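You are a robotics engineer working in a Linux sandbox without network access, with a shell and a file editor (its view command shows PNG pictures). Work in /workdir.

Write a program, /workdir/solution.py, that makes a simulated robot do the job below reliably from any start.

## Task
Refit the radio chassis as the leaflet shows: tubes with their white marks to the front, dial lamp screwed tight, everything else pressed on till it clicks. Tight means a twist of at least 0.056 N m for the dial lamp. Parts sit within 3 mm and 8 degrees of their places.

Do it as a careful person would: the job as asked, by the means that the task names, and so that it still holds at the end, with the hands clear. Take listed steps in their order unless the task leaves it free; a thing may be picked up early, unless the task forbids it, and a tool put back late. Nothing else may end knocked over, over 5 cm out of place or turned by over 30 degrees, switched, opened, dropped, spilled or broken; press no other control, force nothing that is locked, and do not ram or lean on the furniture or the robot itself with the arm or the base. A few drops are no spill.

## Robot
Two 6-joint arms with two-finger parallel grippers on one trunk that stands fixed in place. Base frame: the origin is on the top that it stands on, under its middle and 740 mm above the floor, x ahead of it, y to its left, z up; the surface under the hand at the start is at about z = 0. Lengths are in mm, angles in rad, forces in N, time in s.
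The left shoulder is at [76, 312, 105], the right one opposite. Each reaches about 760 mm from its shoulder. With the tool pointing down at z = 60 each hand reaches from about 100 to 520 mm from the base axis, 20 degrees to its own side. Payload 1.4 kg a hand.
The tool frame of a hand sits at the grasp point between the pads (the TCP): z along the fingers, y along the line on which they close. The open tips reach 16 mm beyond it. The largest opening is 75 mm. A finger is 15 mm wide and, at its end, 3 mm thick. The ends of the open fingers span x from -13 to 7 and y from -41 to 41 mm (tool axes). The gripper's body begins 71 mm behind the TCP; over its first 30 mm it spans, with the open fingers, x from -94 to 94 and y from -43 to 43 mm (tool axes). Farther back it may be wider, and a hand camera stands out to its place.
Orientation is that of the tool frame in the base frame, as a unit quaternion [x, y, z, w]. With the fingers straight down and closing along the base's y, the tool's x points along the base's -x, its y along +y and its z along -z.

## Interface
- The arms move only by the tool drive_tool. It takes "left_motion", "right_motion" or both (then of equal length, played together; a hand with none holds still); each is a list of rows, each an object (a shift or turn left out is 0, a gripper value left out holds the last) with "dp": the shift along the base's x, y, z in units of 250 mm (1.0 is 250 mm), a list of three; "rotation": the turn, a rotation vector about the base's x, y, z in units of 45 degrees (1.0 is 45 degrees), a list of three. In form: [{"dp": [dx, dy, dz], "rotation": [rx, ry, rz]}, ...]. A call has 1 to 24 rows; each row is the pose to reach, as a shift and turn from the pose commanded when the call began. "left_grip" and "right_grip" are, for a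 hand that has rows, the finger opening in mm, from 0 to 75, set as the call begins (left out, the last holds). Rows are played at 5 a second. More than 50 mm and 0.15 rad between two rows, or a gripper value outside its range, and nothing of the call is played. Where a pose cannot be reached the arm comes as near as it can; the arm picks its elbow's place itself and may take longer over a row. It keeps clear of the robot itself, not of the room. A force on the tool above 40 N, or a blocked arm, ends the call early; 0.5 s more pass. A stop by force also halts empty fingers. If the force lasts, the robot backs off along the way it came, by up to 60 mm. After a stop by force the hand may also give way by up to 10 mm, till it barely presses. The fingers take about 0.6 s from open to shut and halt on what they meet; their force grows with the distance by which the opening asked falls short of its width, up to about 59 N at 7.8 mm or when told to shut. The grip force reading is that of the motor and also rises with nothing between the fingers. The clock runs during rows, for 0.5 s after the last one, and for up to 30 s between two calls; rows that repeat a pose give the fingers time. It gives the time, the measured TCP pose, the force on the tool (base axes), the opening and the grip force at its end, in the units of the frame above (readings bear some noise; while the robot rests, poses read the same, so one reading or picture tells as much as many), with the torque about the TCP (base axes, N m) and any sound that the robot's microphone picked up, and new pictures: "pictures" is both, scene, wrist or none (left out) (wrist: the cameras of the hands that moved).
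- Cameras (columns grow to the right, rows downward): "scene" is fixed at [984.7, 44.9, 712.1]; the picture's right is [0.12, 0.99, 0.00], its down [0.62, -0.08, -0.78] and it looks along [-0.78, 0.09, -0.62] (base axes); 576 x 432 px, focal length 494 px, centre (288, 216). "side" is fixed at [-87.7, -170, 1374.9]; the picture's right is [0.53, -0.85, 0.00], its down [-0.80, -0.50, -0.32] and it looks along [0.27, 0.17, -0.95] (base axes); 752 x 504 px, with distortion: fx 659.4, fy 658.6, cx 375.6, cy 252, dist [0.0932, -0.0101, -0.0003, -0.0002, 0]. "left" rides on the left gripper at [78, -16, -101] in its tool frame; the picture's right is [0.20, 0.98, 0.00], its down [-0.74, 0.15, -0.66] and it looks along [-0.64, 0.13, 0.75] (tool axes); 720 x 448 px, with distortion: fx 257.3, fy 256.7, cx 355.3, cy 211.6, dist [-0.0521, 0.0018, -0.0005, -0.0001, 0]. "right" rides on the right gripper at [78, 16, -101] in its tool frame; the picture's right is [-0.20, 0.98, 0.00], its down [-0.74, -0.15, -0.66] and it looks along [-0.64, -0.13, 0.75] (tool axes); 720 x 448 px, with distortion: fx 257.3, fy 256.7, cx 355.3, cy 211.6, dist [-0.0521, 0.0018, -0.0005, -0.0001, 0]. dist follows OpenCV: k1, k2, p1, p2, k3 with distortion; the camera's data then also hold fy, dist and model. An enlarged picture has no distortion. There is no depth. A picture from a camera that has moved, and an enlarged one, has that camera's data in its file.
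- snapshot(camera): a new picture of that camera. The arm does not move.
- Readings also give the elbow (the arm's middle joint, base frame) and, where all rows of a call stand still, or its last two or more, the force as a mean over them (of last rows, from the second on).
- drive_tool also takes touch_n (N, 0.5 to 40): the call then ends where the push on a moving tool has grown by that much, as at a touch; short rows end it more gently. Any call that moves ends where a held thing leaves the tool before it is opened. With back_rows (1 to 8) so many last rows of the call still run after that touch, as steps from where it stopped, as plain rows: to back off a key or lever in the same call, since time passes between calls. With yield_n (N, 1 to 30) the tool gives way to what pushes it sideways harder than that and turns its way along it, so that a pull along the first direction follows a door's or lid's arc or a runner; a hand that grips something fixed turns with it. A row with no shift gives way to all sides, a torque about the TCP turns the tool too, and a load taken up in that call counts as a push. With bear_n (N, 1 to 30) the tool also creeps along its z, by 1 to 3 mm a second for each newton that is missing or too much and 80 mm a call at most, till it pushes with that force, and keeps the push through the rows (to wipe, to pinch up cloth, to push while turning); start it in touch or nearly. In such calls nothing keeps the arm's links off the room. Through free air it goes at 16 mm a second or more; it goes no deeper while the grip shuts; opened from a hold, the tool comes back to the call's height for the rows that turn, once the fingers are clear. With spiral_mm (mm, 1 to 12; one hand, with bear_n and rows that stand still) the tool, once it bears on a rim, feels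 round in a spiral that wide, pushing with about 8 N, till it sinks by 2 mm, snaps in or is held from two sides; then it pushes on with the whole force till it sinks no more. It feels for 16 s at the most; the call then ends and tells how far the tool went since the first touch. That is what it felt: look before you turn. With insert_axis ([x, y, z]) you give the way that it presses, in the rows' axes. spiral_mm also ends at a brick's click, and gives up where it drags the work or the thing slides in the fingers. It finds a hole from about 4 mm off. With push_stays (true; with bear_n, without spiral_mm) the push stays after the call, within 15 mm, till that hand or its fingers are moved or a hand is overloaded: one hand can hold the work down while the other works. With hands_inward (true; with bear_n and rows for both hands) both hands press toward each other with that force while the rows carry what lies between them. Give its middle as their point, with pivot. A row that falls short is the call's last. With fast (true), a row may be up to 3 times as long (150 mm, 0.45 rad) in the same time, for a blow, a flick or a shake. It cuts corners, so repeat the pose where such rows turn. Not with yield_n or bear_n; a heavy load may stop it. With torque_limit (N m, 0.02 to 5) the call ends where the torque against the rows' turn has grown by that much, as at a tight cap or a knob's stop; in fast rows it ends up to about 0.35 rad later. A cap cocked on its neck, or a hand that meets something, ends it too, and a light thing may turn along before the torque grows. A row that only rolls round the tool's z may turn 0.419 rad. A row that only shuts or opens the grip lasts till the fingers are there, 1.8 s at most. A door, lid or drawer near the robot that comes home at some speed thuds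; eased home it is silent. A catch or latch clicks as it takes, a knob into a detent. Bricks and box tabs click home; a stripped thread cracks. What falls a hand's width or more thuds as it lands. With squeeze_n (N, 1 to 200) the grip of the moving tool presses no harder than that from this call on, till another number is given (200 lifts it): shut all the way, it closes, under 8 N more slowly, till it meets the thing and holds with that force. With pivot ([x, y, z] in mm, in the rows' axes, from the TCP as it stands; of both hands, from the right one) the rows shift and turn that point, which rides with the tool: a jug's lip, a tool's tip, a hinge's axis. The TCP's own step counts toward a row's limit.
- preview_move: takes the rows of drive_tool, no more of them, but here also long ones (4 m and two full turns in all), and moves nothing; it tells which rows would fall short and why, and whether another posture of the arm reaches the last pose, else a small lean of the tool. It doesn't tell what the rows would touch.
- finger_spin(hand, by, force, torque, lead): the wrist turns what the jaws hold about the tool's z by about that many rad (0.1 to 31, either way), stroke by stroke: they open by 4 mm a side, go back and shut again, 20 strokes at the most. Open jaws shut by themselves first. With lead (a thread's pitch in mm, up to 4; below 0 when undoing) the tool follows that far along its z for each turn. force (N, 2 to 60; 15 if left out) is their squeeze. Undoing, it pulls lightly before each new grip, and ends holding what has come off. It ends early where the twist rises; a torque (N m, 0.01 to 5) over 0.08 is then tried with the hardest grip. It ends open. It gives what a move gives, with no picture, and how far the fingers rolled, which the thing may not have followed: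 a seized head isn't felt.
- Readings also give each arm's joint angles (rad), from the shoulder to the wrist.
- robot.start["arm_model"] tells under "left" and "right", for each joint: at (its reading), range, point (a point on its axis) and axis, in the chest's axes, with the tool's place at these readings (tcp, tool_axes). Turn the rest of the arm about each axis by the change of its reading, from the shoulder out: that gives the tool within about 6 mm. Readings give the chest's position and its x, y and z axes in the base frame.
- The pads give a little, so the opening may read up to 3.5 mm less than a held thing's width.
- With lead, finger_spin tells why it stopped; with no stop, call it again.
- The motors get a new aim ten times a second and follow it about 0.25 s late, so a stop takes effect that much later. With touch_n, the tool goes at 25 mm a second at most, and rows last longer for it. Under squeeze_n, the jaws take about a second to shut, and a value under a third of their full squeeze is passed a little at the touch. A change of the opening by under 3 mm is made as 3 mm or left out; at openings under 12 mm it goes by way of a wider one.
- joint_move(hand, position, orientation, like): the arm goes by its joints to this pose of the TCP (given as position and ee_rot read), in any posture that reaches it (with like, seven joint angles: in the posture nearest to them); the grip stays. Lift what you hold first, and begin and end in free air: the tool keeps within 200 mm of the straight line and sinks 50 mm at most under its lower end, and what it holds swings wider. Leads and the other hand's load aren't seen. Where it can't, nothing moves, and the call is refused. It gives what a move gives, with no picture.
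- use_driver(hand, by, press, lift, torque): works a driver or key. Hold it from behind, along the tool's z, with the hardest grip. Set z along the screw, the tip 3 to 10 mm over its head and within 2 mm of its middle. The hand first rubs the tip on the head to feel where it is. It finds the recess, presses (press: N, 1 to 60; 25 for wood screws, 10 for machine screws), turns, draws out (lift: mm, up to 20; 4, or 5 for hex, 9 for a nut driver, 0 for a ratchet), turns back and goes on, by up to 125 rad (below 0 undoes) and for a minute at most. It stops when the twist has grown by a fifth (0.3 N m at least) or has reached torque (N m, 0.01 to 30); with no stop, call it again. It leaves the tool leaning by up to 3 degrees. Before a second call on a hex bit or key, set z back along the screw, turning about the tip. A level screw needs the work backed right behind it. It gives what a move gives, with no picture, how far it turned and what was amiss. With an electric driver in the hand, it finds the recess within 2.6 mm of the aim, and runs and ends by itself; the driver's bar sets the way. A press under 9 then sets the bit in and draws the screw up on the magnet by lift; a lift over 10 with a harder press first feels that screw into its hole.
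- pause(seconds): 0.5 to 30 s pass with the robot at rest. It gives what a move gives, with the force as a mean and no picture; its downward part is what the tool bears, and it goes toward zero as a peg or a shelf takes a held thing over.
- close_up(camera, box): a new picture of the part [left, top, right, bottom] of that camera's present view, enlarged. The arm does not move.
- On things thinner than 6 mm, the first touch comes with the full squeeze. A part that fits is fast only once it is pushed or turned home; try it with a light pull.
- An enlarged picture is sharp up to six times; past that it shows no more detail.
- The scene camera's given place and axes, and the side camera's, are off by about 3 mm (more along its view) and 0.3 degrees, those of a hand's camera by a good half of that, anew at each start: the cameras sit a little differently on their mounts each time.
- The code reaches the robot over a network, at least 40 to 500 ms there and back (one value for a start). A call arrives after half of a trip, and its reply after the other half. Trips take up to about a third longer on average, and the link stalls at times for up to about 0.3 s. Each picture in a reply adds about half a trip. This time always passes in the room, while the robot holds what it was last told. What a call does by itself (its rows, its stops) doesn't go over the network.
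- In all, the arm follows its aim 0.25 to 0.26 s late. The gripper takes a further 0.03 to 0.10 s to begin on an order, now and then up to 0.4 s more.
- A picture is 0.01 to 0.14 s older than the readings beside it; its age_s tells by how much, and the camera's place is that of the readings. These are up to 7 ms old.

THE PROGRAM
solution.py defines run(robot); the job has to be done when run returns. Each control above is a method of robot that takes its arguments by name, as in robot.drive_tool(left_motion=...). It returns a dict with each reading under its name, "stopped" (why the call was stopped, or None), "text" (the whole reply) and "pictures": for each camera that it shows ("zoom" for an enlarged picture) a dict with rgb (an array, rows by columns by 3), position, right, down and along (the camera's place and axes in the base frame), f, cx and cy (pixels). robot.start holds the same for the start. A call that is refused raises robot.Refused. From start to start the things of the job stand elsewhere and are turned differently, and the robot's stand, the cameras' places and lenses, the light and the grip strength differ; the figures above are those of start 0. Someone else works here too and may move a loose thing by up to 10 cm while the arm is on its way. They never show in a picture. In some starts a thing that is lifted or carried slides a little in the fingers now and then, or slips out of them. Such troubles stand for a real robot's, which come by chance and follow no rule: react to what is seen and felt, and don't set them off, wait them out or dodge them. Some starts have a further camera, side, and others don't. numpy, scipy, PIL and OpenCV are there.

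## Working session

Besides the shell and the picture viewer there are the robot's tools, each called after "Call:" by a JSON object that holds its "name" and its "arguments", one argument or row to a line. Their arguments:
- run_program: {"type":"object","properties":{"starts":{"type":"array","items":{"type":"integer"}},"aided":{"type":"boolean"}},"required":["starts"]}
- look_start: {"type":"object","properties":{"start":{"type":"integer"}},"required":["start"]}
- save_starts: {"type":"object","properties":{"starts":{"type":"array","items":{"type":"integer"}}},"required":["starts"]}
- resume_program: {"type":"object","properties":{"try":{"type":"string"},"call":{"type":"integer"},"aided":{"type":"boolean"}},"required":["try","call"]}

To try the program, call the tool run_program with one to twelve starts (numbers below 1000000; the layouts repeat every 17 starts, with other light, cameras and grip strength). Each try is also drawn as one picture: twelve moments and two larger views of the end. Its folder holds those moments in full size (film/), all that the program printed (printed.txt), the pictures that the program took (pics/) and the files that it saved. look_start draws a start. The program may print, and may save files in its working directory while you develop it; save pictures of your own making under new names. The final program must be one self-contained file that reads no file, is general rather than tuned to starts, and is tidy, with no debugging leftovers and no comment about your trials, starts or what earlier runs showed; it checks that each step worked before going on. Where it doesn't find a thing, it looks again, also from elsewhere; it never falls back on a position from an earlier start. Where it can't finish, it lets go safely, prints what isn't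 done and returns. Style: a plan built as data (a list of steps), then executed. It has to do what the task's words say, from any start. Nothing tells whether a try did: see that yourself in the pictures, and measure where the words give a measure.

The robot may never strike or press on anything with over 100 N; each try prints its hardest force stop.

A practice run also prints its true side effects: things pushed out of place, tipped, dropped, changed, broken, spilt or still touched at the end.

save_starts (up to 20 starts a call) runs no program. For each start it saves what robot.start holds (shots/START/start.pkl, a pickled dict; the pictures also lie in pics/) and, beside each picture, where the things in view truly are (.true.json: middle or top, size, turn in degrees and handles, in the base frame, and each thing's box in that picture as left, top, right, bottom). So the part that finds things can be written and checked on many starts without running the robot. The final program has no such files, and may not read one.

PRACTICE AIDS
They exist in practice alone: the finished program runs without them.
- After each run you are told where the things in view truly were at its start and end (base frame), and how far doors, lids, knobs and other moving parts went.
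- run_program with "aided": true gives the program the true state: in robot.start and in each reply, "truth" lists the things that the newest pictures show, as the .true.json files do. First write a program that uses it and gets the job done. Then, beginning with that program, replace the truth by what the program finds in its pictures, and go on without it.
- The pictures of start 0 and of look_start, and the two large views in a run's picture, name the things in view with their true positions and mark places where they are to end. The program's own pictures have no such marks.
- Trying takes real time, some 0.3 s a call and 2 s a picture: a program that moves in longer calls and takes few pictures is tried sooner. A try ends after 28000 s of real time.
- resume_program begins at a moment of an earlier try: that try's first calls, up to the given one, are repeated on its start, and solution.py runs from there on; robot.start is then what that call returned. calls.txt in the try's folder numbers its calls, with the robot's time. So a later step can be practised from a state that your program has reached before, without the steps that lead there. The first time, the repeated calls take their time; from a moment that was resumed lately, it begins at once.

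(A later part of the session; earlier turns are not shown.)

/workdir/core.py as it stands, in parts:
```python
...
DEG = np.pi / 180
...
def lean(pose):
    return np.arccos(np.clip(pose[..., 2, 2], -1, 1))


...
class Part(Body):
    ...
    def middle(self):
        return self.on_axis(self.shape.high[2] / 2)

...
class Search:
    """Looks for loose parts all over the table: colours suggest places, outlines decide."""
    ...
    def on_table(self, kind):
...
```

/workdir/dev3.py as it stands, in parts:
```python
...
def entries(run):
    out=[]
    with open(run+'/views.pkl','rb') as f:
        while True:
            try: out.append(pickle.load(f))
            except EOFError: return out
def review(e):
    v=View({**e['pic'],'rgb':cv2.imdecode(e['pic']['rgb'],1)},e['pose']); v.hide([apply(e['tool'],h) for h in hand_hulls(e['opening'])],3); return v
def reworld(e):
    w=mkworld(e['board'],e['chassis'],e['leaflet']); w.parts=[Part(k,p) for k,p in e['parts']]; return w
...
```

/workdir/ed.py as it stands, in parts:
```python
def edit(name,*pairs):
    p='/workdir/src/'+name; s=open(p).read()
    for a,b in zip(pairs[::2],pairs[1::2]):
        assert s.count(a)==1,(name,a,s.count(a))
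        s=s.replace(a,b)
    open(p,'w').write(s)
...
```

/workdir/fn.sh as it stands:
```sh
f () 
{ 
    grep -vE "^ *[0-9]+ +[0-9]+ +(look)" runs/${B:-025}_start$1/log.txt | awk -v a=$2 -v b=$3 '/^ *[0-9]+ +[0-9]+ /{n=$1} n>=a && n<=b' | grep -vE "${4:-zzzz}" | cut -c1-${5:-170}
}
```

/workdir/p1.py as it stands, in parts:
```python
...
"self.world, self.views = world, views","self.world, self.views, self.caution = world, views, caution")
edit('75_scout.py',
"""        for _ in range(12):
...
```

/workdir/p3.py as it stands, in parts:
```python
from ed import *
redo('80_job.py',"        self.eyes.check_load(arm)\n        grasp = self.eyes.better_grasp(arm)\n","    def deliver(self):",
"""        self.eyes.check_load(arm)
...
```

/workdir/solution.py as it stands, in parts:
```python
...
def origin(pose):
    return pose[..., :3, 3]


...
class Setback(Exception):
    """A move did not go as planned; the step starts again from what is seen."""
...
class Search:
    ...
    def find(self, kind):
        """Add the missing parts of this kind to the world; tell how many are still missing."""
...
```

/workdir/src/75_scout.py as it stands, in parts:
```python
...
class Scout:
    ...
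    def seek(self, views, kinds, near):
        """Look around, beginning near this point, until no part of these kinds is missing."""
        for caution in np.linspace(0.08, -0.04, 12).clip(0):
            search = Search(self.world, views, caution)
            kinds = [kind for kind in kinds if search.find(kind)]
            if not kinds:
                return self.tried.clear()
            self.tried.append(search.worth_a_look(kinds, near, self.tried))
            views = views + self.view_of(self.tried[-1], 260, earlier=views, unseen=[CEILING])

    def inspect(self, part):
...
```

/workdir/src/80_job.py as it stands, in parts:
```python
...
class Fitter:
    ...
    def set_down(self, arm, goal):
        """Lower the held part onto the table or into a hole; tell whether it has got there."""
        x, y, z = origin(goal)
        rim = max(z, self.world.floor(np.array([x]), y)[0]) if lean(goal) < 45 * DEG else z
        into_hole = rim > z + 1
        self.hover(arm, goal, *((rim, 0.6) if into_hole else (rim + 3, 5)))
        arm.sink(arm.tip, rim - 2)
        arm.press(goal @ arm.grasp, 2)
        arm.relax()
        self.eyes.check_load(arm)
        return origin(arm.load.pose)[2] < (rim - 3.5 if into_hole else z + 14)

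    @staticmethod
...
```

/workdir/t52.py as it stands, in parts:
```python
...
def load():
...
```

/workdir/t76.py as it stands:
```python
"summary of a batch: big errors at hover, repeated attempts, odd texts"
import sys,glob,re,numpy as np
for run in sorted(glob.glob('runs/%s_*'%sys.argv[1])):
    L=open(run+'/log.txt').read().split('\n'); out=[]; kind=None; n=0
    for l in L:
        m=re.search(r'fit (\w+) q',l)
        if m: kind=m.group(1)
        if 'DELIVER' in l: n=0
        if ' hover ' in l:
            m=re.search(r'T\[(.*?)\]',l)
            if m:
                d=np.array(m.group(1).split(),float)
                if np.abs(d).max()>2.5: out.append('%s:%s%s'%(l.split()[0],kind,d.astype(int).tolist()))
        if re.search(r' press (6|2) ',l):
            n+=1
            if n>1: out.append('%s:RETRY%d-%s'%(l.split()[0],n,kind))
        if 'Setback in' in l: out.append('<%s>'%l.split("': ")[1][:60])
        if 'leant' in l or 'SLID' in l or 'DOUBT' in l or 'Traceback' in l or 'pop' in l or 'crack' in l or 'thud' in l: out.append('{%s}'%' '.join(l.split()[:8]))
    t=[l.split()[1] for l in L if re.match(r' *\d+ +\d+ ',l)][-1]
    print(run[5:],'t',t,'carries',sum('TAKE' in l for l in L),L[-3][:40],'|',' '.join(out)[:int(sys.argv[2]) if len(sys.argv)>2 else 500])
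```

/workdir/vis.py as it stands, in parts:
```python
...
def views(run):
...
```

```bash
cd /workdir && cp final_v1.py solution.py; ls runs | tail -7; python3 t76.py 030 700
```

```text
029_start2022
030_start2024
030_start2025
030_start2027
030_start2029
030_start2031
030_start2038
030_start2024 t 755 carries 12 small:True cover:True cover:True shield: | 79:cover[-4, 1, -6] 138:cover[-2, 3, -2] 222:cover[-3, 1, -3] <the coil cover does not go over its place.> 342:shield[-3, 2, 0]
030_start2025 t 1230 carries 15 small:True cover:True cover:True shield: | 151:RETRY2-cover 157:RETRY3-cover 164:RETRY4-cover 171:RETRY5-cover 176:cover[-1, 0, -3] 178:RETRY6-cover <the coil cover did not go home.> 199:RETRY2-cover <the fingers did not close on the coil cover.> <the coil cover is not where it was.> <stopped in row 5 (right hand): the held thing left the tool;> <the tube shield does not go over its place.>
030_start2027 t 516 carries 7 small:True cover:True cover:True shield: | 48:shield[-4, 1, 1] 96:small[-3, -1, 2] 170:cover[-4, 2, -1] <the coil cover does not go over its place.> 212:cover[-3, -1, 1]
030_start2029 t 808 carries 10 small:True cover:True cover:True shield: | 51:cover[3, 3, 0] 186:cover[2, 0, -4]
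030_start2031 t 795 carries 9 small:True cover:True cover:True shield: | <the tube shield does not go over its place.>
030_start2038 t 976 carries 11 small:True cover:True cover:True shield: | 107:cover[0, 1, -4] <stopped in row 9 (right hand): the held thing left the tool;> 259:shield[0, 0, -3]
```

```bash
cd /workdir && export B=030; . ./fn.sh; f 2025 118 260 'zzz' 140 | cut -c1-140 | head -120
```

```text
 120  308       fit cover q0.56 n107 [-0.1 -0.4 -0.1] [-0.   0.   0.1] T[0. 2. 0.] z27 tilt 90 yaw 216.0
 122  311       fit cover q0.57 n99 [-0.  -0.1 -0. ] [-0.   0.   0.4] T[0. 2. 0.] z27 tilt 90 yaw 216.0
 124  312       fit cover q0.54 n99 [-0.  -0.2 -0. ] [-0.   0.   0.2] T[0. 2. 0.] z27 tilt 90 yaw 216.0
 125  314     grip 0 -> 35.1 200
 126  314       fit cover q0.55 n58 [ 0.1 -0.1 -0. ] [ 0.  -0.  -1.7] T[2. 2. 0.] z27 tilt 91 yaw 216.0
 127  316 DELIVER real 568 cpu 98
 130  322       fit cover q0.55 n60 [ 0.1 -0.1  0.1] [-0.1 -0.  -0. ] T[-1. -1. -3.] z77 tilt 178 yaw 68.0
 130  322       slid? [ 8.1 -0.1  1.5] [0.2 8.7 0.2] T[-1. -1. -3.] z77 tilt 178 yaw 68.0
 132  325       fit cover q0.54 n120 [ 0.1 -0.2 -0.3] [-0. -0. -0.] T[-1. -0. -3.] z90 tilt 178 yaw 65.0
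 134  327       fit cover q0.54 n120 [ 0.1 -0.1 -0.2] [-0. -0. -0.] T[-0. -1. -2.] z78 tilt 178 yaw 68.0
 137  330       fit cover q0.57 n120 [ 0.1 -0.2 -0.3] [-0.1 -0.  -0. ] T[-0.  0. -2.] z68 tilt 175 yaw 67.0
 137  330       slid? [ 7.9 -0.2  1.7] [0.2 8.6 0.2] T[-0.  0. -2.] z68 tilt 175 yaw 67.0
 139  333       fit cover q0.54 n120 [ 0.2 -0.  -0.7] [ 0.1 -0.  -0. ] T[-1. -1. -2.] z81 tilt 174 yaw 64.0
 141  335       fit cover q0.55 n120 [ 0.2  0.  -0.7] [ 0.1 -0.  -0. ] T[-1. -0. -3.] z68 tilt 175 yaw 67.0
 142  336     hover 12.0 [ 5.   2.7 30.2] [ 3.9  0.8 -1.7] miss 1.7 T[-0. -0. -2.] z68 tilt 175 yaw 66.0
 144  340     press 2 [ 3.6  7.3 31.6] [ 5.4  2.7 -2.1] F [ 1.9 -6.1 14.2] w 35.1 T[-1. -1. -2.] z69 tilt 173 yaw 66.0
 146  341       fit cover q0.55 n120 [ 0.2 -0.  -0.7] [ 0.1 -0.  -0. ] T[-1. -0. -2.] z70 tilt 173 yaw 66.0
 148  343       fit cover q0.53 n122 [ 0.2  0.  -1.1] [ 0.1  0.  -0. ] T[-1. -1. -1.] z70 tilt 173 yaw 66.0
 149  346     hover 12.0 [ 3.7  3.  31.7] [ 5.3  3.2 -2.7] miss 2.9 T[-1.  0. -2.] z69 tilt 173 yaw 65.0
 151  349     press 2 [ 3.3  7.3 31.9] [ 5.6  2.8 -2. ] F [ 1.3 -6.  14.3] w 35.1 T[-0.  0. -2.] z70 tilt 173 yaw 66.0
 153  350       fit cover q0.53 n122 [ 0.2  0.  -1. ] [ 0.1  0.  -0. ] T[-0.  0. -2.] z70 tilt 173 yaw 66.0
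 155  352       fit cover q0.54 n122 [ 0.2 -0.  -1. ] [ 0.1  0.  -0. ] T[-1. -0. -2.] z69 tilt 174 yaw 66.0
 155  352     hover 12.0 [ 4.3  5.7 30.7] [ 4.6  1.6 -1.6] miss 4.6 T[-1. -0. -2.] z69 tilt 174 yaw 66.0
 157  357     press 2 [ 1.6 10.3 32.3] [ 6.1  3.1 -1.8] F [ 1.8 -3.3 13.8] w 35.1 T[-0.  1. -2.] z70 tilt 172 yaw 66.0
 159  359       fit cover q0.54 n122 [ 0.2  0.1 -1.1] [ 0.2  0.  -0. ] T[-1.  0. -2.] z71 tilt 172 yaw 66.0
 161  361       fit cover q0.53 n122 [ 0.2  0.1 -1.1] [ 0.2  0.  -0. ] T[-1.  0. -1.] z71 tilt 172 yaw 67.0
 162  364     hover 12.0 [ 2.8  3.1 31.4] [ 5.6  4.  -3.5] miss 3.8 T[-2. -0. -2.] z69 tilt 173 yaw 65.0
 164  367     press 2 [ 0.4 13.7 32.8] [ 6.8  4.1 -1.7] F [ 1.1 -0.7 13. ] w 35.1 T[-1. -0. -3.] z70 tilt 172 yaw 66.0
 166  368       fit cover q0.52 n122 [ 0.2  0.1 -1.1] [ 0.2  0.  -0. ] T[-1. -0. -1.] z71 tilt 172 yaw 66.0
 168  371       fit cover q0.53 n122 [ 0.2 -0.  -1.2] [ 0.1  0.  -0. ] T[-0.  0. -2.] z69 tilt 174 yaw 67.0
 169  373     hover 12.0 [ 3.   3.3 29.5] [ 3.8  1.4 -2. ] miss 3.4 T[-1.  0. -1.] z68 tilt 175 yaw 66.0
 171  376     press 2 [ 3.5 12.1 32.3] [ 6.3  2.5 -1.6] F [ 2.  -2.1 12.4] w 35.1 T[-1.  1. -2.] z70 tilt 172 yaw 66.0
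 173  378       fit cover q0.54 n122 [ 0.2 -0.  -1.1] [ 0.1  0.  -0. ] T[-0.  0. -2.] z70 tilt 172 yaw 66.0
 175  380       fit cover q0.52 n122 [ 0.2  0.1 -1.2] [ 0.2  0.  -0. ] T[-0.  0. -2.] z70 tilt 172 yaw 66.0
 176  383     hover 12.0 [ 3.   2.9 31.8] [ 6.   3.5 -3.2] miss 3.4 T[-1. -0. -3.] z69 tilt 173 yaw 65.0
 178  386     press 2 [-0.7 10.1 31.1] [ 5.8  4.5 -2. ] F [ 2.2 -2.9 12.6] w 35.1 T[-1. -1. -2.] z69 tilt 172 yaw 66.0
 180  387       fit cover q0.52 n122 [ 0.2  0.1 -1.2] [ 0.2  0.  -0. ] T[-1. -0. -2.] z69 tilt 172 yaw 66.0
Setback in 'cover': the coil cover did not go home.
 180  387 RECOVER real 800 cpu 109
 182  390 FIT cover (58, -44) real 805 cpu 109
 182  390 DELIVER real 805 cpu 109
 182  390     replanned [ 310. -140.    9.] lean 0 False
 185  402       fit cover q0.52 n121 [-0.7  0.4 -1.3] [ 0.1  0.2 -0. ] T[-2.  1. -2.] z89 tilt 177 yaw -72.0
 188  406       fit cover q0.59 n120 [-0.9  0.5 -1.5] [0.1 0.3 0. ] T[-1.  1. -2.] z62 tilt 175 yaw -71.0
 190  409     hover 12.0 [ 5.7  8.8 26.8] [-0.2 -4.1  1.6] miss 3.6 T[-0.  0. -2.] z65 tilt 175 yaw -70.0
 192  413     press 2 [12.3 15.9 15. ] [ 2.6 -5.   0.7] F [0.6 2.7 5.4] w 34.8 T[-0.  1. -1.] z54 tilt 174 yaw -71.0
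 194  414       fit cover q0.59 n120 [-0.9  0.6 -1.5] [0.2 0.3 0. ] T[-0.  1. -2.] z53 tilt 174 yaw -71.0
 196  416       fit cover q0.60 n120 [-1.1  0.6 -1.5] [ 0.2  0.4 -0. ] T[-1.  1. -2.] z56 tilt 177 yaw -72.0
 197  419     hover 12.0 [ 4.6  5.  18. ] [ 0.5 -2.5  0.8] miss 2.4 T[-0.  1. -1.] z57 tilt 177 yaw -71.0
 199  422     press 2 [2.7 3.2 3.2] [-1.3 -1.1  0.6] F [0.1 2.3 1.1] w 34.8 T[-1. -1. -2.] z41 tilt 176 yaw -71.0
 201  424       fit cover q0.58 n120 [-1.1  0.6 -1.5] [ 0.2  0.4 -0. ] T[-1.  0. -2.] z41 tilt 176 yaw -71.0
 202  425     grip 55 -> 54.8 
 203  427   plan cover@[ 312. -138.   40.] lean 0  left  h42 pitch   30 -> SEAT [426.  92.  49.] lean 0 cost 0.7  q [-64.  36. -16. -49. -16
 207  433   again False [0.43, 0.66, 0.43, 0.0, 0.0, 0.5] cover@[ 312. -139.   39.] lean 179 turned 179 T[0. 1. 1.] z40 tilt 180 yaw -71.0
 207  433   found cover@[ 280. -117.   40.] lean 0 T[ 0. -0.  0.] z40 tilt 0 yaw 249.0 1s
 207  433   MISSING cover 1 1s
 209  438   MISSING cover 1 0s
 212  446   MISSING cover 1 0s
 214  450   MISSING cover 1 0s
 216  455   MISSING cover 1 0s
 220  468   MISSING cover 1 0s
 220  468   MISSING cover 1 0s
 223  478   MISSING cover 1 0s
 226  489   MISSING cover 1 0s
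 228  493   MISSING cover 1 0s
 228  493   MISSING cover 1 0s
 231  504   MISSING cover 1 0s
 234  513   plan cover@[ 280. -117.   40.] lean 0  left  h42 pitch   20 -> SEAT [426.  92.  49.] lean 0 cost 0.2  q [-62.  37. -20. -35.  14
 240  532   again True [1.02, 1.02, 0.65, 0.0, 0.0] cover@[ 280. -118.   40.] lean 0 turned 0 T[ 1. -0. -0.] z40 tilt 0 yaw 249.0
 240  532   plan cover@[ 280. -118.   40.] lean 0 insp left  h42 pitch   20 -> SEAT [426.  92.  49.] lean 0 cost 0.2  q [-62.  37. -20. -35.
 240  532 TAKE real 1039 cpu 128
 245  546       fit cover q0.79 n98 [ 0.   0.4 -0. ] [0. 0. 0.] T[ 1. -0.  0.] z40 tilt 0 yaw 249.0
 247  549       fit cover q0.76 n96 [-0.  -0.2  0. ] [ 0.  0. -0.] T[ 1.  1. -0.] z40 tilt 0 yaw 250.0
 249  550       fit cover q0.76 n95 [ 0.1 -0.1  0. ] [ 0.  0. -0.] T[ 0.  1. -0.] z40 tilt 0 yaw 250.0
 251  552       fit cover q0.77 n95 [-0. -0. -0.] [ 0. -0.  0.] T[ 1.  1. -0.] z40 tilt 0 yaw 250.0
 253  559     grip 0 -> 42.9 200
Setback in 'cover': the fingers did not close on the coil cover.
 253  559 RECOVER real 1088 cpu 128
 255  562     grip 57 -> 57.0 
 256  563 FIT cover (58, -44) real 1098 cpu 128
 256  563   plan cover@[ 280. -118.   40.] lean 0  left  h42 pitch   20 -> SEAT [426.  92.  49.] lean 0 cost 0.2  q [-64.  36. -19. -37. -10
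```

```bash
cd /workdir && export B=030; . ./fn.sh; f 2025 60 119 'fit|press|hover' 200 | head -40; python3 t97.py 030_start2025 134 141 146 185 194 207; cat t97.py
```

```text
  65  142     grip 0 -> 27.0 200
  67  144 DELIVER real 270 cpu 40
  76  160    [drive_tool] heard: snap
  79  163     grip 49 -> 48.8 
  81  165 RESULT small:True
  81  165 FIT cover (58, -44) real 329 cpu 43
  81  165   plan cover@[428. -95.  27.] lean 90  right h42 pitch  100 -> rest [338. -91.  27.] lean 90 cost 10.3  q [ 29.  36. -13. -35.  -4. -11.] | [ 28.  16.  17. -34.   7.  91.] 3.2s
  81  165   plan cover@[287. -83.  40.] lean 0  left  h42 pitch   20 -> SEAT [426.  92.  49.] lean 0 cost 0.2  q [-61.  29.  -6. -45.   1.  -4.] | [-29.  22.  -7. -36.  11.  28.] 0.1s
  87  182   again False [0.57, 0.58, 0.0, 0.0, 0.0] cover@[288. -82.  40.] lean 0 turned 0 T[ -5. -55.   2.] z42 tilt 9 yaw 260.0
  87  182   MISSING cover 1 1s
  89  187   MISSING cover 1 2s
  89  187   MISSING cover 1 2s
  91  194   MISSING cover 1 3s
  93  201   MISSING cover 1 4s
  95  208   MISSING cover 1 3s
  97  218   MISSING cover 1 4s
 102  236   MISSING cover 1 4s
 102  236   MISSING cover 1 4s
 106  256   MISSING cover 1 4s
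 109  269   MISSING cover 1 5s
 112  283   MISSING cover 1 4s
 112  283   plan cover@[428. -95.  27.] lean 90  right h42 pitch  100 -> rest [ 302. -129.   27.] lean 90 cost 10.2  q [ 30.  36. -13. -36.  -4. -11.] | [ 46.  10.  24. -41. -12. -70.] 2.8s
 117  301   again True [1.16, 1.15, 0.91, 0.0, 0.9, 0.91] cover@[429. -95.  27.] lean 90 turned 0 T[-1.  0.  0.] z27 tilt 90 yaw 216.0
 117  301 FLIPPED cover@[427. -96.  27.] lean 90
 117  301   plan cover@[427. -96.  27.] lean 90 insp right h50 pitch  -50 -> rest [290. -80.   9.] lean 0 cost 5.5  q [ 27.   6.  37. -86.  -8. -11.] | [ 14.  11.  41. -53. -53.  84.] 0.5s
 117  301 TAKE real 542 cpu 97
[524.4 161.3   0. ] -2.775200776131728
from dev4 import *
import sys
run=sys.argv[1]; ns=[int(a) for a in sys.argv[2:]]
E=entries('runs/'+run); ims=[]
for n in ns:
    e=min(E,key=lambda e:abs(e['n']-n)); 
    v=review(e); w=reworld(e)
    if origin(w.leaflet.pose)[0]>3000: w=reworld(next(x for x in E if x['parts']))
    im=draw(v,w.bodies()); cv2.putText(im,str(e['n']),(5,20),0,.7,(0,255,255),2); ims.append(im)
print(origin(w.leaflet.pose),heading(w.leaflet.pose)/DEG)
while len(ims)%2: ims.append(ims[0]*0)
cv2.imwrite('v/a.png',np.vstack([np.hstack(ims[i:i+2]) for i in range(0,len(ims),2)]))
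```

View /workdir/v/a.png

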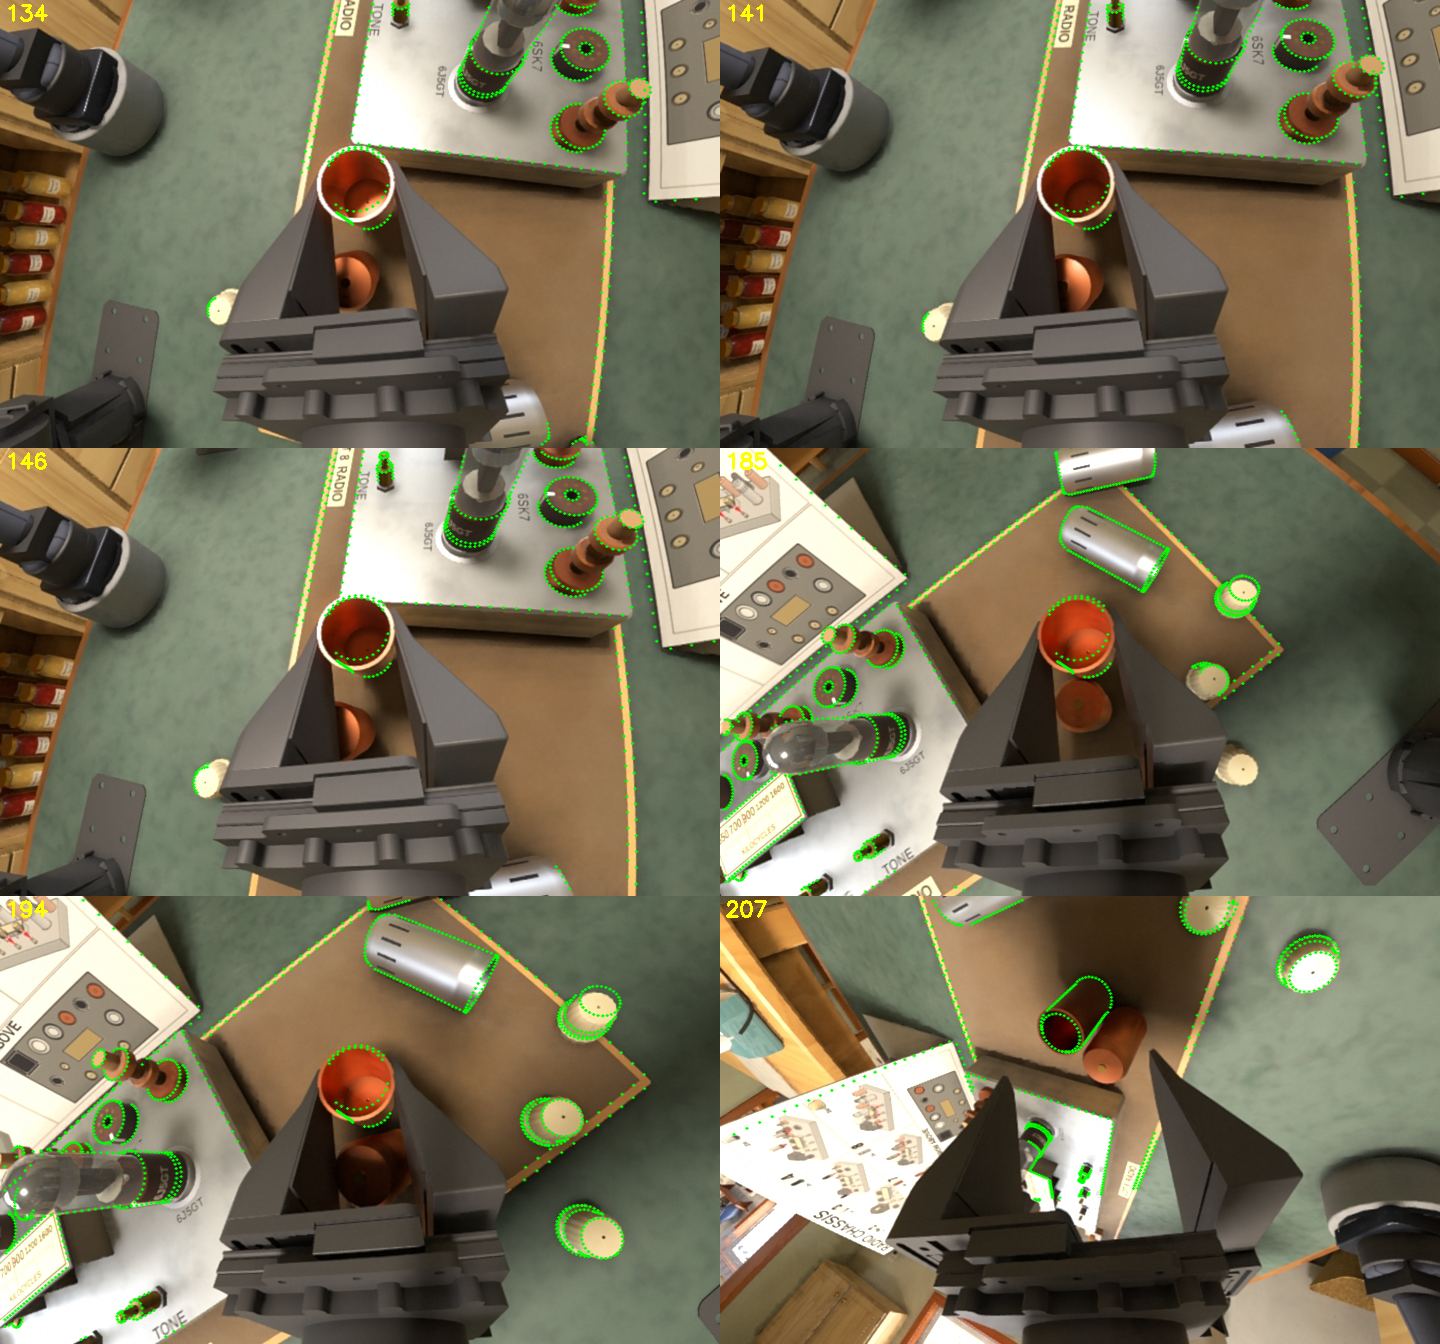

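```bash
cd /workdir && python3 t97.py 030_start2025 84 87 89 91 93 95; cat t96.py; python3 - <<'E'
from dev4 import *
for e in entries('runs/030_start2025'):
    if 78<e['n']<118: print(e['n'],[(t['centre'],t['tilt']) for t in e['truth'] if 'cover' in t['name']])
E
```

```text
[524.4 161.3   0. ] -2.775200776131728
"search after a drop with the recorded views"
from dev4 import *
import sys
for run,kind,a,b in [('028_start139','large',204,212),('028_start143','large',105,114),('028_start141','black',177,184),('028_start138','black',98,102),('028_start140','small',106,119),('028_start140','lamp',55,59)]:
    E=[e for e in entries('runs/'+run) if a<=e['n']<=b]; 
    for n in range(1,len(E)+1):
        w=reworld(E[0]); w.dropped={kind}; V=[review(e) for e in E[:n]]; s=Search(w,V)
        T=[t for e in E[:n] for t in e['truth'] if kind in t['name']]; out=[]
        old=Search.around
        def around(self,k,cells):
            sc,p=old(self,k,cells); out.append('%.2f@%s/%.0f'%(sc,p.middle.round().astype(int).tolist(),lean(p.pose)/DEG)); return sc,p
        Search.around=around; s.on_table(kind); Search.around=old
        print(run[-3:],kind,n,out,sorted({(tuple(t['centre']),t['tilt']) for t in T}) if n==len(E) else '')
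81 [([425.0, -94.0, 27.0], 90), ([285.0, -82.0, 40.0], 0)]
83 [([425.0, -94.0, 27.0], 90), ([285.0, -82.0, 40.0], 0)]
87 [([425.0, -94.0, 27.0], 90), ([281.0, -137.0, 42.0], 9)]
89 [([425.0, -94.0, 27.0], 90), ([281.0, -133.0, 40.0], 0)]
91 [([425.0, -94.0, 27.0], 90), ([281.0, -133.0, 40.0], 0)]
93 [([425.0, -94.0, 27.0], 90), ([281.0, -133.0, 40.0], 0)]
95 [([425.0, -94.0, 27.0], 90), ([281.0, -133.0, 40.0], 0)]
97 [([425.0, -94.0, 27.0], 90), ([281.0, -133.0, 40.0], 0)]
102 [([425.0, -94.0, 27.0], 90), ([281.0, -133.0, 40.0], 0)]
106 [([425.0, -94.0, 27.0], 90), ([281.0, -133.0, 40.0], 0)]
109 [([425.0, -94.0, 27.0], 90), ([281.0, -133.0, 40.0], 0)]
112 [([425.0, -94.0, 27.0], 90), ([281.0, -133.0, 40.0], 0)]
115 [([425.0, -94.0, 27.0], 90), ([281.0, -133.0, 40.0], 0)]
117 [([425.0, -94.0, 27.0], 90), ([281.0, -133.0, 40.0], 0)]
```

View /workdir/v/a.png

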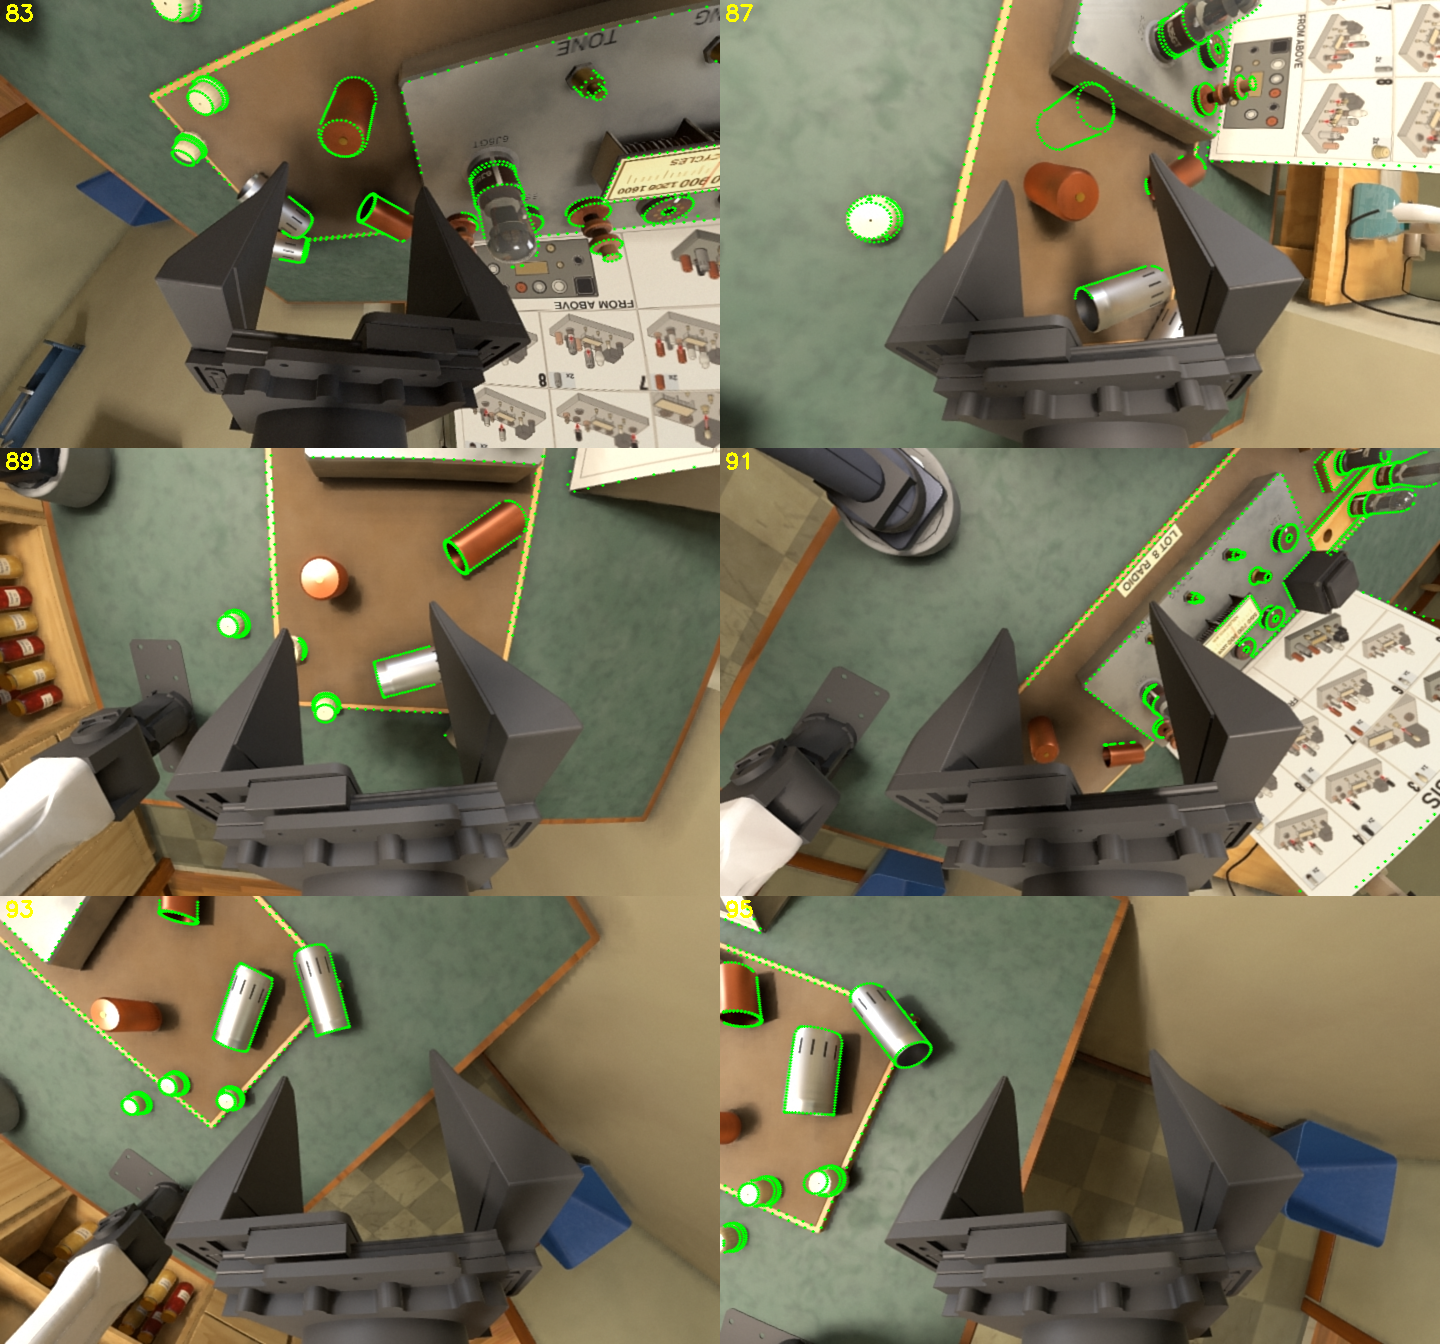

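```bash
cd /workdir && cat > t105.py <<'E'
from dev4 import *
E=[e for e in entries('runs/030_start2025') if 83<=e['n']<=112]
for i in range(2,7):
  for name,sub in (('all',E[:i]),('last2',E[i-2:i]),('last1',E[i-1:i])):
    w=reworld(E[2]); V=[review(e) for e in sub]; s=Search(w,V); out=[]
    old=Search.around
    def around(self,k,cells):
        sc,p=old(self,k,cells); out.append('%.2f@%s/%.0f'%(sc,p.middle.round().astype(int).tolist(),lean(p.pose)/DEG)); return sc,p
    Search.around=around; s.on_table('cover'); Search.around=old
    print(E[i-1]['n'],name,out)
E
python3 t105.py; export B=030; . ./fn.sh; grep -n "left the tool" runs/030_start20{25,38}/log.txt | cut -c1-100; for s in 2025 2038; do n=$(grep "left the tool" runs/030_start$s/log.txt | head -1 | awk '{print $1}'); f $s $((n-8)) $((n+16)) zzz 190; echo; done
```

```text
87 all ['0.00@[286, -143, 40]/0', '0.63@[284, -139, 42]/11', '0.58@[288, -82, 40]/0', '0.00@[324, -150, 28]/81', '0.67@[154, -473, 31]/0', '0.00@[319, -72, 28]/88', '0.00@[285, -65, 26]/94', '0.00@[268, -149, 39]/170']
87 last2 ['0.00@[286, -143, 40]/0', '0.63@[284, -139, 42]/11', '0.58@[288, -82, 40]/0', '0.00@[324, -150, 28]/81', '0.67@[154, -473, 31]/0', '0.00@[319, -72, 28]/88', '0.00@[285, -65, 26]/94', '0.00@[268, -149, 39]/170']
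87 last1 ['0.74@[286, -143, 40]/0', '0.00@[325, -148, 27]/80', '0.00@[268, -149, 40]/170', '0.00@[293, -153, 28]/87', '0.00@[276, -160, 27]/88', '0.00@[320, -110, 26]/88']
89 all ['0.00@[285, -133, 40]/0', '0.00@[296, -88, 29]/70', '0.67@[154, -473, 31]/0', '0.00@[259, -137, 27]/114', '0.00@[285, -80, 37]/171', '0.00@[324, -148, 30]/83', '0.00@[285, -66, 27]/95', '0.00@[272, -117, 40]/0']
89 last2 ['0.62@[285, -133, 40]/0', '0.00@[266, -125, 28]/94', '0.00@[326, -146, 27]/89', '0.00@[281, -119, 25]/90', '0.00@[290, -165, 26]/90']
89 last1 ['0.83@[284, -133, 40]/0']
91 all ['0.00@[285, -133, 40]/0', '0.00@[295, -90, 27]/74', '0.00@[259, -137, 27]/114', '0.00@[324, -148, 30]/83', '0.67@[154, -473, 31]/0', '0.00@[311, -73, 30]/86', '0.00@[274, -89, 27]/83', '0.00@[285, -67, 28]/94']
91 last2 ['0.89@[284, -133, 40]/0']
91 last1 ['0.88@[285, -134, 40]/0']
93 all ['0.00@[285, -133, 40]/0', '0.00@[295, -90, 27]/74', '0.00@[259, -137, 27]/114', '0.67@[154, -473, 31]/0', '0.00@[324, -148, 30]/83', '0.00@[297, -72, 29]/86', '0.00@[311, -73, 30]/86', '0.00@[318, -73, 29]/86']
93 last2 ['0.97@[284, -134, 40]/0', '0.68@[297, -148, 39]/24', '0.00@[260, -123, 24]/88', '0.00@[279, -110, 25]/93']
93 last1 ['0.95@[284, -133, 40]/0', '0.46@[265, -110, 27]/100', '0.15@[259, -123, 26]/100']
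95 all ['0.00@[285, -133, 40]/0', '0.00@[295, -90, 27]/74', '0.00@[259, -137, 27]/114', '0.67@[154, -473, 31]/0', '0.00@[324, -148, 30]/83', '0.00@[297, -72, 29]/86', '0.00@[311, -73, 30]/86', '0.00@[290, -165, 26]/91']
95 last2 ['0.95@[284, -133, 40]/0', '0.46@[265, -110, 27]/100', '0.57@[298, -149, 40]/0', '0.15@[259, -123, 26]/100']
95 last1 ['0.56@[290, -148, 26]/85']
runs/030_start2025/log.txt:398: 427  901    [drive_tool] stopped in row 5 (right hand): the held thi
runs/030_start2025/log.txt:399:Setback in 'cover': stopped in row 5 (right hand): the held thing lef
runs/030_start2038/log.txt:174: 172  411    [drive_tool] stopped in row 9 (right hand): the held thi
runs/030_start2038/log.txt:175:Setback in 'cover': stopped in row 9 (right hand): the held thing lef
 419  888       fit cover q0.75 n78 [0.2 0.  0.1] [0.1 0.  0. ] T[-1.  0. -0.] z27 tilt 90 yaw 112.0
 420  889     grip 0 -> 34.0 200
 421  889       fit cover q0.45 n47 [ 1.2  0.3 -0. ] [-0.  -0.  -0.6] T[-1.  1. -0.] z27 tilt 90 yaw 112.0
 422  891 DELIVER real 1711 cpu 174
 425  898       fit cover q0.50 n52 [ 0.4 -0.4  1.4] [ 0.2  0.3 -0. ] T[ 1.  1. -3.] z81 tilt 4 yaw 135.0
 427  901    [drive_tool] stopped in row 5 (right hand): the held thing left the tool; the commanded pose is now the measured one
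Setback in 'cover': stopped in row 5 (right hand): the held thing left the tool; the commanded pose is now the measured one.
 428  902 RECOVER real 1737 cpu 176
 430  904     grip 14 -> 14.1 
 431  906 FIT cover (58, -152) real 1741 cpu 176
 431  906   MISSING cover 1 0s
 433  908   found cover@[ 324. -144.   26.] lean 87 T[-1.  0.  1.] z27 tilt 90 yaw 151.0 0s
 433  908   plan cover@[ 324. -144.   26.] lean 87  right h50 pitch   80 -> rest [ 319. -112.   27.] lean 90 cost 9.7  q [ 19.  21.  12. -30.  -9.  43.] | [  60.    4.   34.  -42.    7. -103
 437  918   again True [1.13, 1.13, 0.92, 0.0, 0.84, 0.92] cover@[ 323. -144.   27.] lean 90 turned 3 T[-0.  1.  0.] z27 tilt 90 yaw 151.0
 437  918   plan cover@[ 323. -144.   27.] lean 90 insp right h50 pitch   80 -> rest [ 319. -112.   27.] lean 90 cost 10.8  q [ 18.  23.  10. -28. -11.  42.] | [  60.    4.   33.  -41.    7.
 437  918 TAKE real 1767 cpu 184
 441  929       fit cover q0.76 n73 [-0.4  0.2 -0. ] [-0.  -0.   0.2] T[0. 0. 0.] z27 tilt 90 yaw 151.0
 443  932       fit cover q0.72 n71 [-0.  -0.2 -0. ] [-0.  -0.  -0.1] T[0. 1. 0.] z27 tilt 90 yaw 151.0

 165  400       fit cover q0.44 n121 [ 1.2 -0.2  0.1] [ 0.  -0.  -0.2] T[-2. -3.  0.] z27 tilt 91 yaw 247.0
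 167  402       fit cover q0.44 n122 [-0.3  0.1 -0. ] [ 0.  -0.  -0.2] T[-2. -3.  0.] z27 tilt 91 yaw 247.0
 169  405     grip 0 -> 34.7 200
 170  405       fit cover q0.42 n102 [ 0.4 -0.4  0. ] [-0.1  0.  -0.7] T[-2. -3.  0.] z27 tilt 90 yaw 244.0
 171  408 DELIVER real 720 cpu 78
 172  411    [drive_tool] stopped in row 9 (right hand): the held thing left the tool; the commanded pose is now the measured one
Setback in 'cover': stopped in row 9 (right hand): the held thing left the tool; the commanded pose is now the measured one.
 173  412 RECOVER real 728 cpu 78
 175  414     grip 14 -> 13.9 
 176  416 FIT cover (58, -152) real 732 cpu 78
 176  416   MISSING cover 1 0s
 178  421   MISSING cover 1 1s
 180  426   found cover@[ 402. -121.   27.] lean 89 T[-1.  1. -0.] z27 tilt 90 yaw 216.0 1s
 180  426   plan cover@[ 402. -121.   27.] lean 89  right h42 pitch  -50 -> rest [330. -40.   9.] lean 0 cost 5.2  q [ 24.   6.  37. -80.  -8. -10.] | [ 18.  25.  25. -51. -51.  93.] 0.3s
 184  433   again True [1.01, 0.89, 1.01, 0.46, 0.0, 0.89] cover@[ 402. -121.   28.] lean 90 turned 1 T[-2.  1. -1.] z27 tilt 90 yaw 216.0
 184  433   plan cover@[ 402. -121.   28.] lean 90 insp right h42 pitch  -50 -> rest [330. -40.   9.] lean 0 cost 5.2  q [ 24.   6.  39. -82.  -8. -10.] | [ 18.  25.  25. -51. -51.  94.] 0.3
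 184  433 TAKE real 761 cpu 81
 187  440       fit cover q0.74 n107 [-0.5  0.1 -0.1] [-0.   0.  -0.2] T[-1.  1. -1.] z27 tilt 90 yaw 216.0
```

```bash
cd /workdir && cat > p7.py <<'E'
from ed import *
edit('75_scout.py',
"""            kinds = [kind for kind in kinds if search.find(kind)]
            if not kinds:
""","""            kinds = [kind for kind in kinds if search.find(kind)]
            if kinds and self.tried and len(views) > 2:  # it may have been moved since the earlier views
                fresh = Search(self.world, views[-2:], caution)
                kinds = [kind for kind in kinds if fresh.find(kind)]
            if not kinds:
""")
edit('80_job.py',
"""        return origin(arm.load.pose)[2] < (rim - 3.5 if into_hole else z + 14)
""","""        if not into_hole and origin(arm.load.pose)[2] > z + 14:
            raise Setback(f"something is in the way of the {arm.load.spec.name}")
        return not into_hole or origin(arm.load.pose)[2] < rim - 3.5
""")
E
python3 p7.py && python3 build.py && awk 'length>120' src/*.py; for b in 021 022 026 029; do python3 t76.py $b 2000 | grep -o "[0-9]*:RETRY[0-9]-[a-z]*" | tr '\n' ' '; echo; done; cp -r src src_ctx12a; cp devsol.py solution.py
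```

```text
668:RETRY2-knob 676:RETRY3-knob 688:RETRY4-knob 761:RETRY2-knob 770:RETRY3-knob 779:RETRY4-knob 300:RETRY2-small 433:RETRY2-cover 655:RETRY2-knob 614:RETRY2-shield 624:RETRY3-shield 636:RETRY4-shield 648:RETRY5-shield 660:RETRY6-shield 
811:RETRY2-knob 823:RETRY3-knob 836:RETRY4-knob 522:RETRY2-shield 626:RETRY2-shield 571:RETRY2-cover 577:RETRY3-cover 583:RETRY4-cover 589:RETRY5-cover 595:RETRY6-cover 612:RETRY2-cover 618:RETRY3-cover 624:RETRY4-cover 630:RETRY5-cover 636:RETRY6-cover 655:RETRY2-cover 662:RETRY3-cover 669:RETRY4-cover 676:RETRY5-cover 683:RETRY6-cover 702:RETRY2-cover 708:RETRY3-cover 714:RETRY4-cover 720:RETRY5-cover 726:RETRY6-cover 745:RETRY2-cover 751:RETRY3-cover 757:RETRY4-cover 763:RETRY5-cover 769:RETRY6-cover 786:RETRY2-cover 792:RETRY3-cover 798:RETRY4-cover 804:RETRY5-cover 810:RETRY6-cover 828:RETRY2-cover 834:RETRY3-cover 840:RETRY4-cover 846:RETRY5-cover 852:RETRY6-cover 872:RETRY2-cover 879:RETRY3-cover 886:RETRY4-cover 893:RETRY5-cover 
307:RETRY2-black 
473:RETRY2-cover 490:RETRY3-cover 506:RETRY4-cover 529:RETRY5-cover 554:RETRY6-cover 589:RETRY2-knob 612:RETRY2-shield 709:RETRY2-shield 721:RETRY3-shield 732:RETRY4-shield 358:RETRY2-black 290:RETRY2-black 
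```

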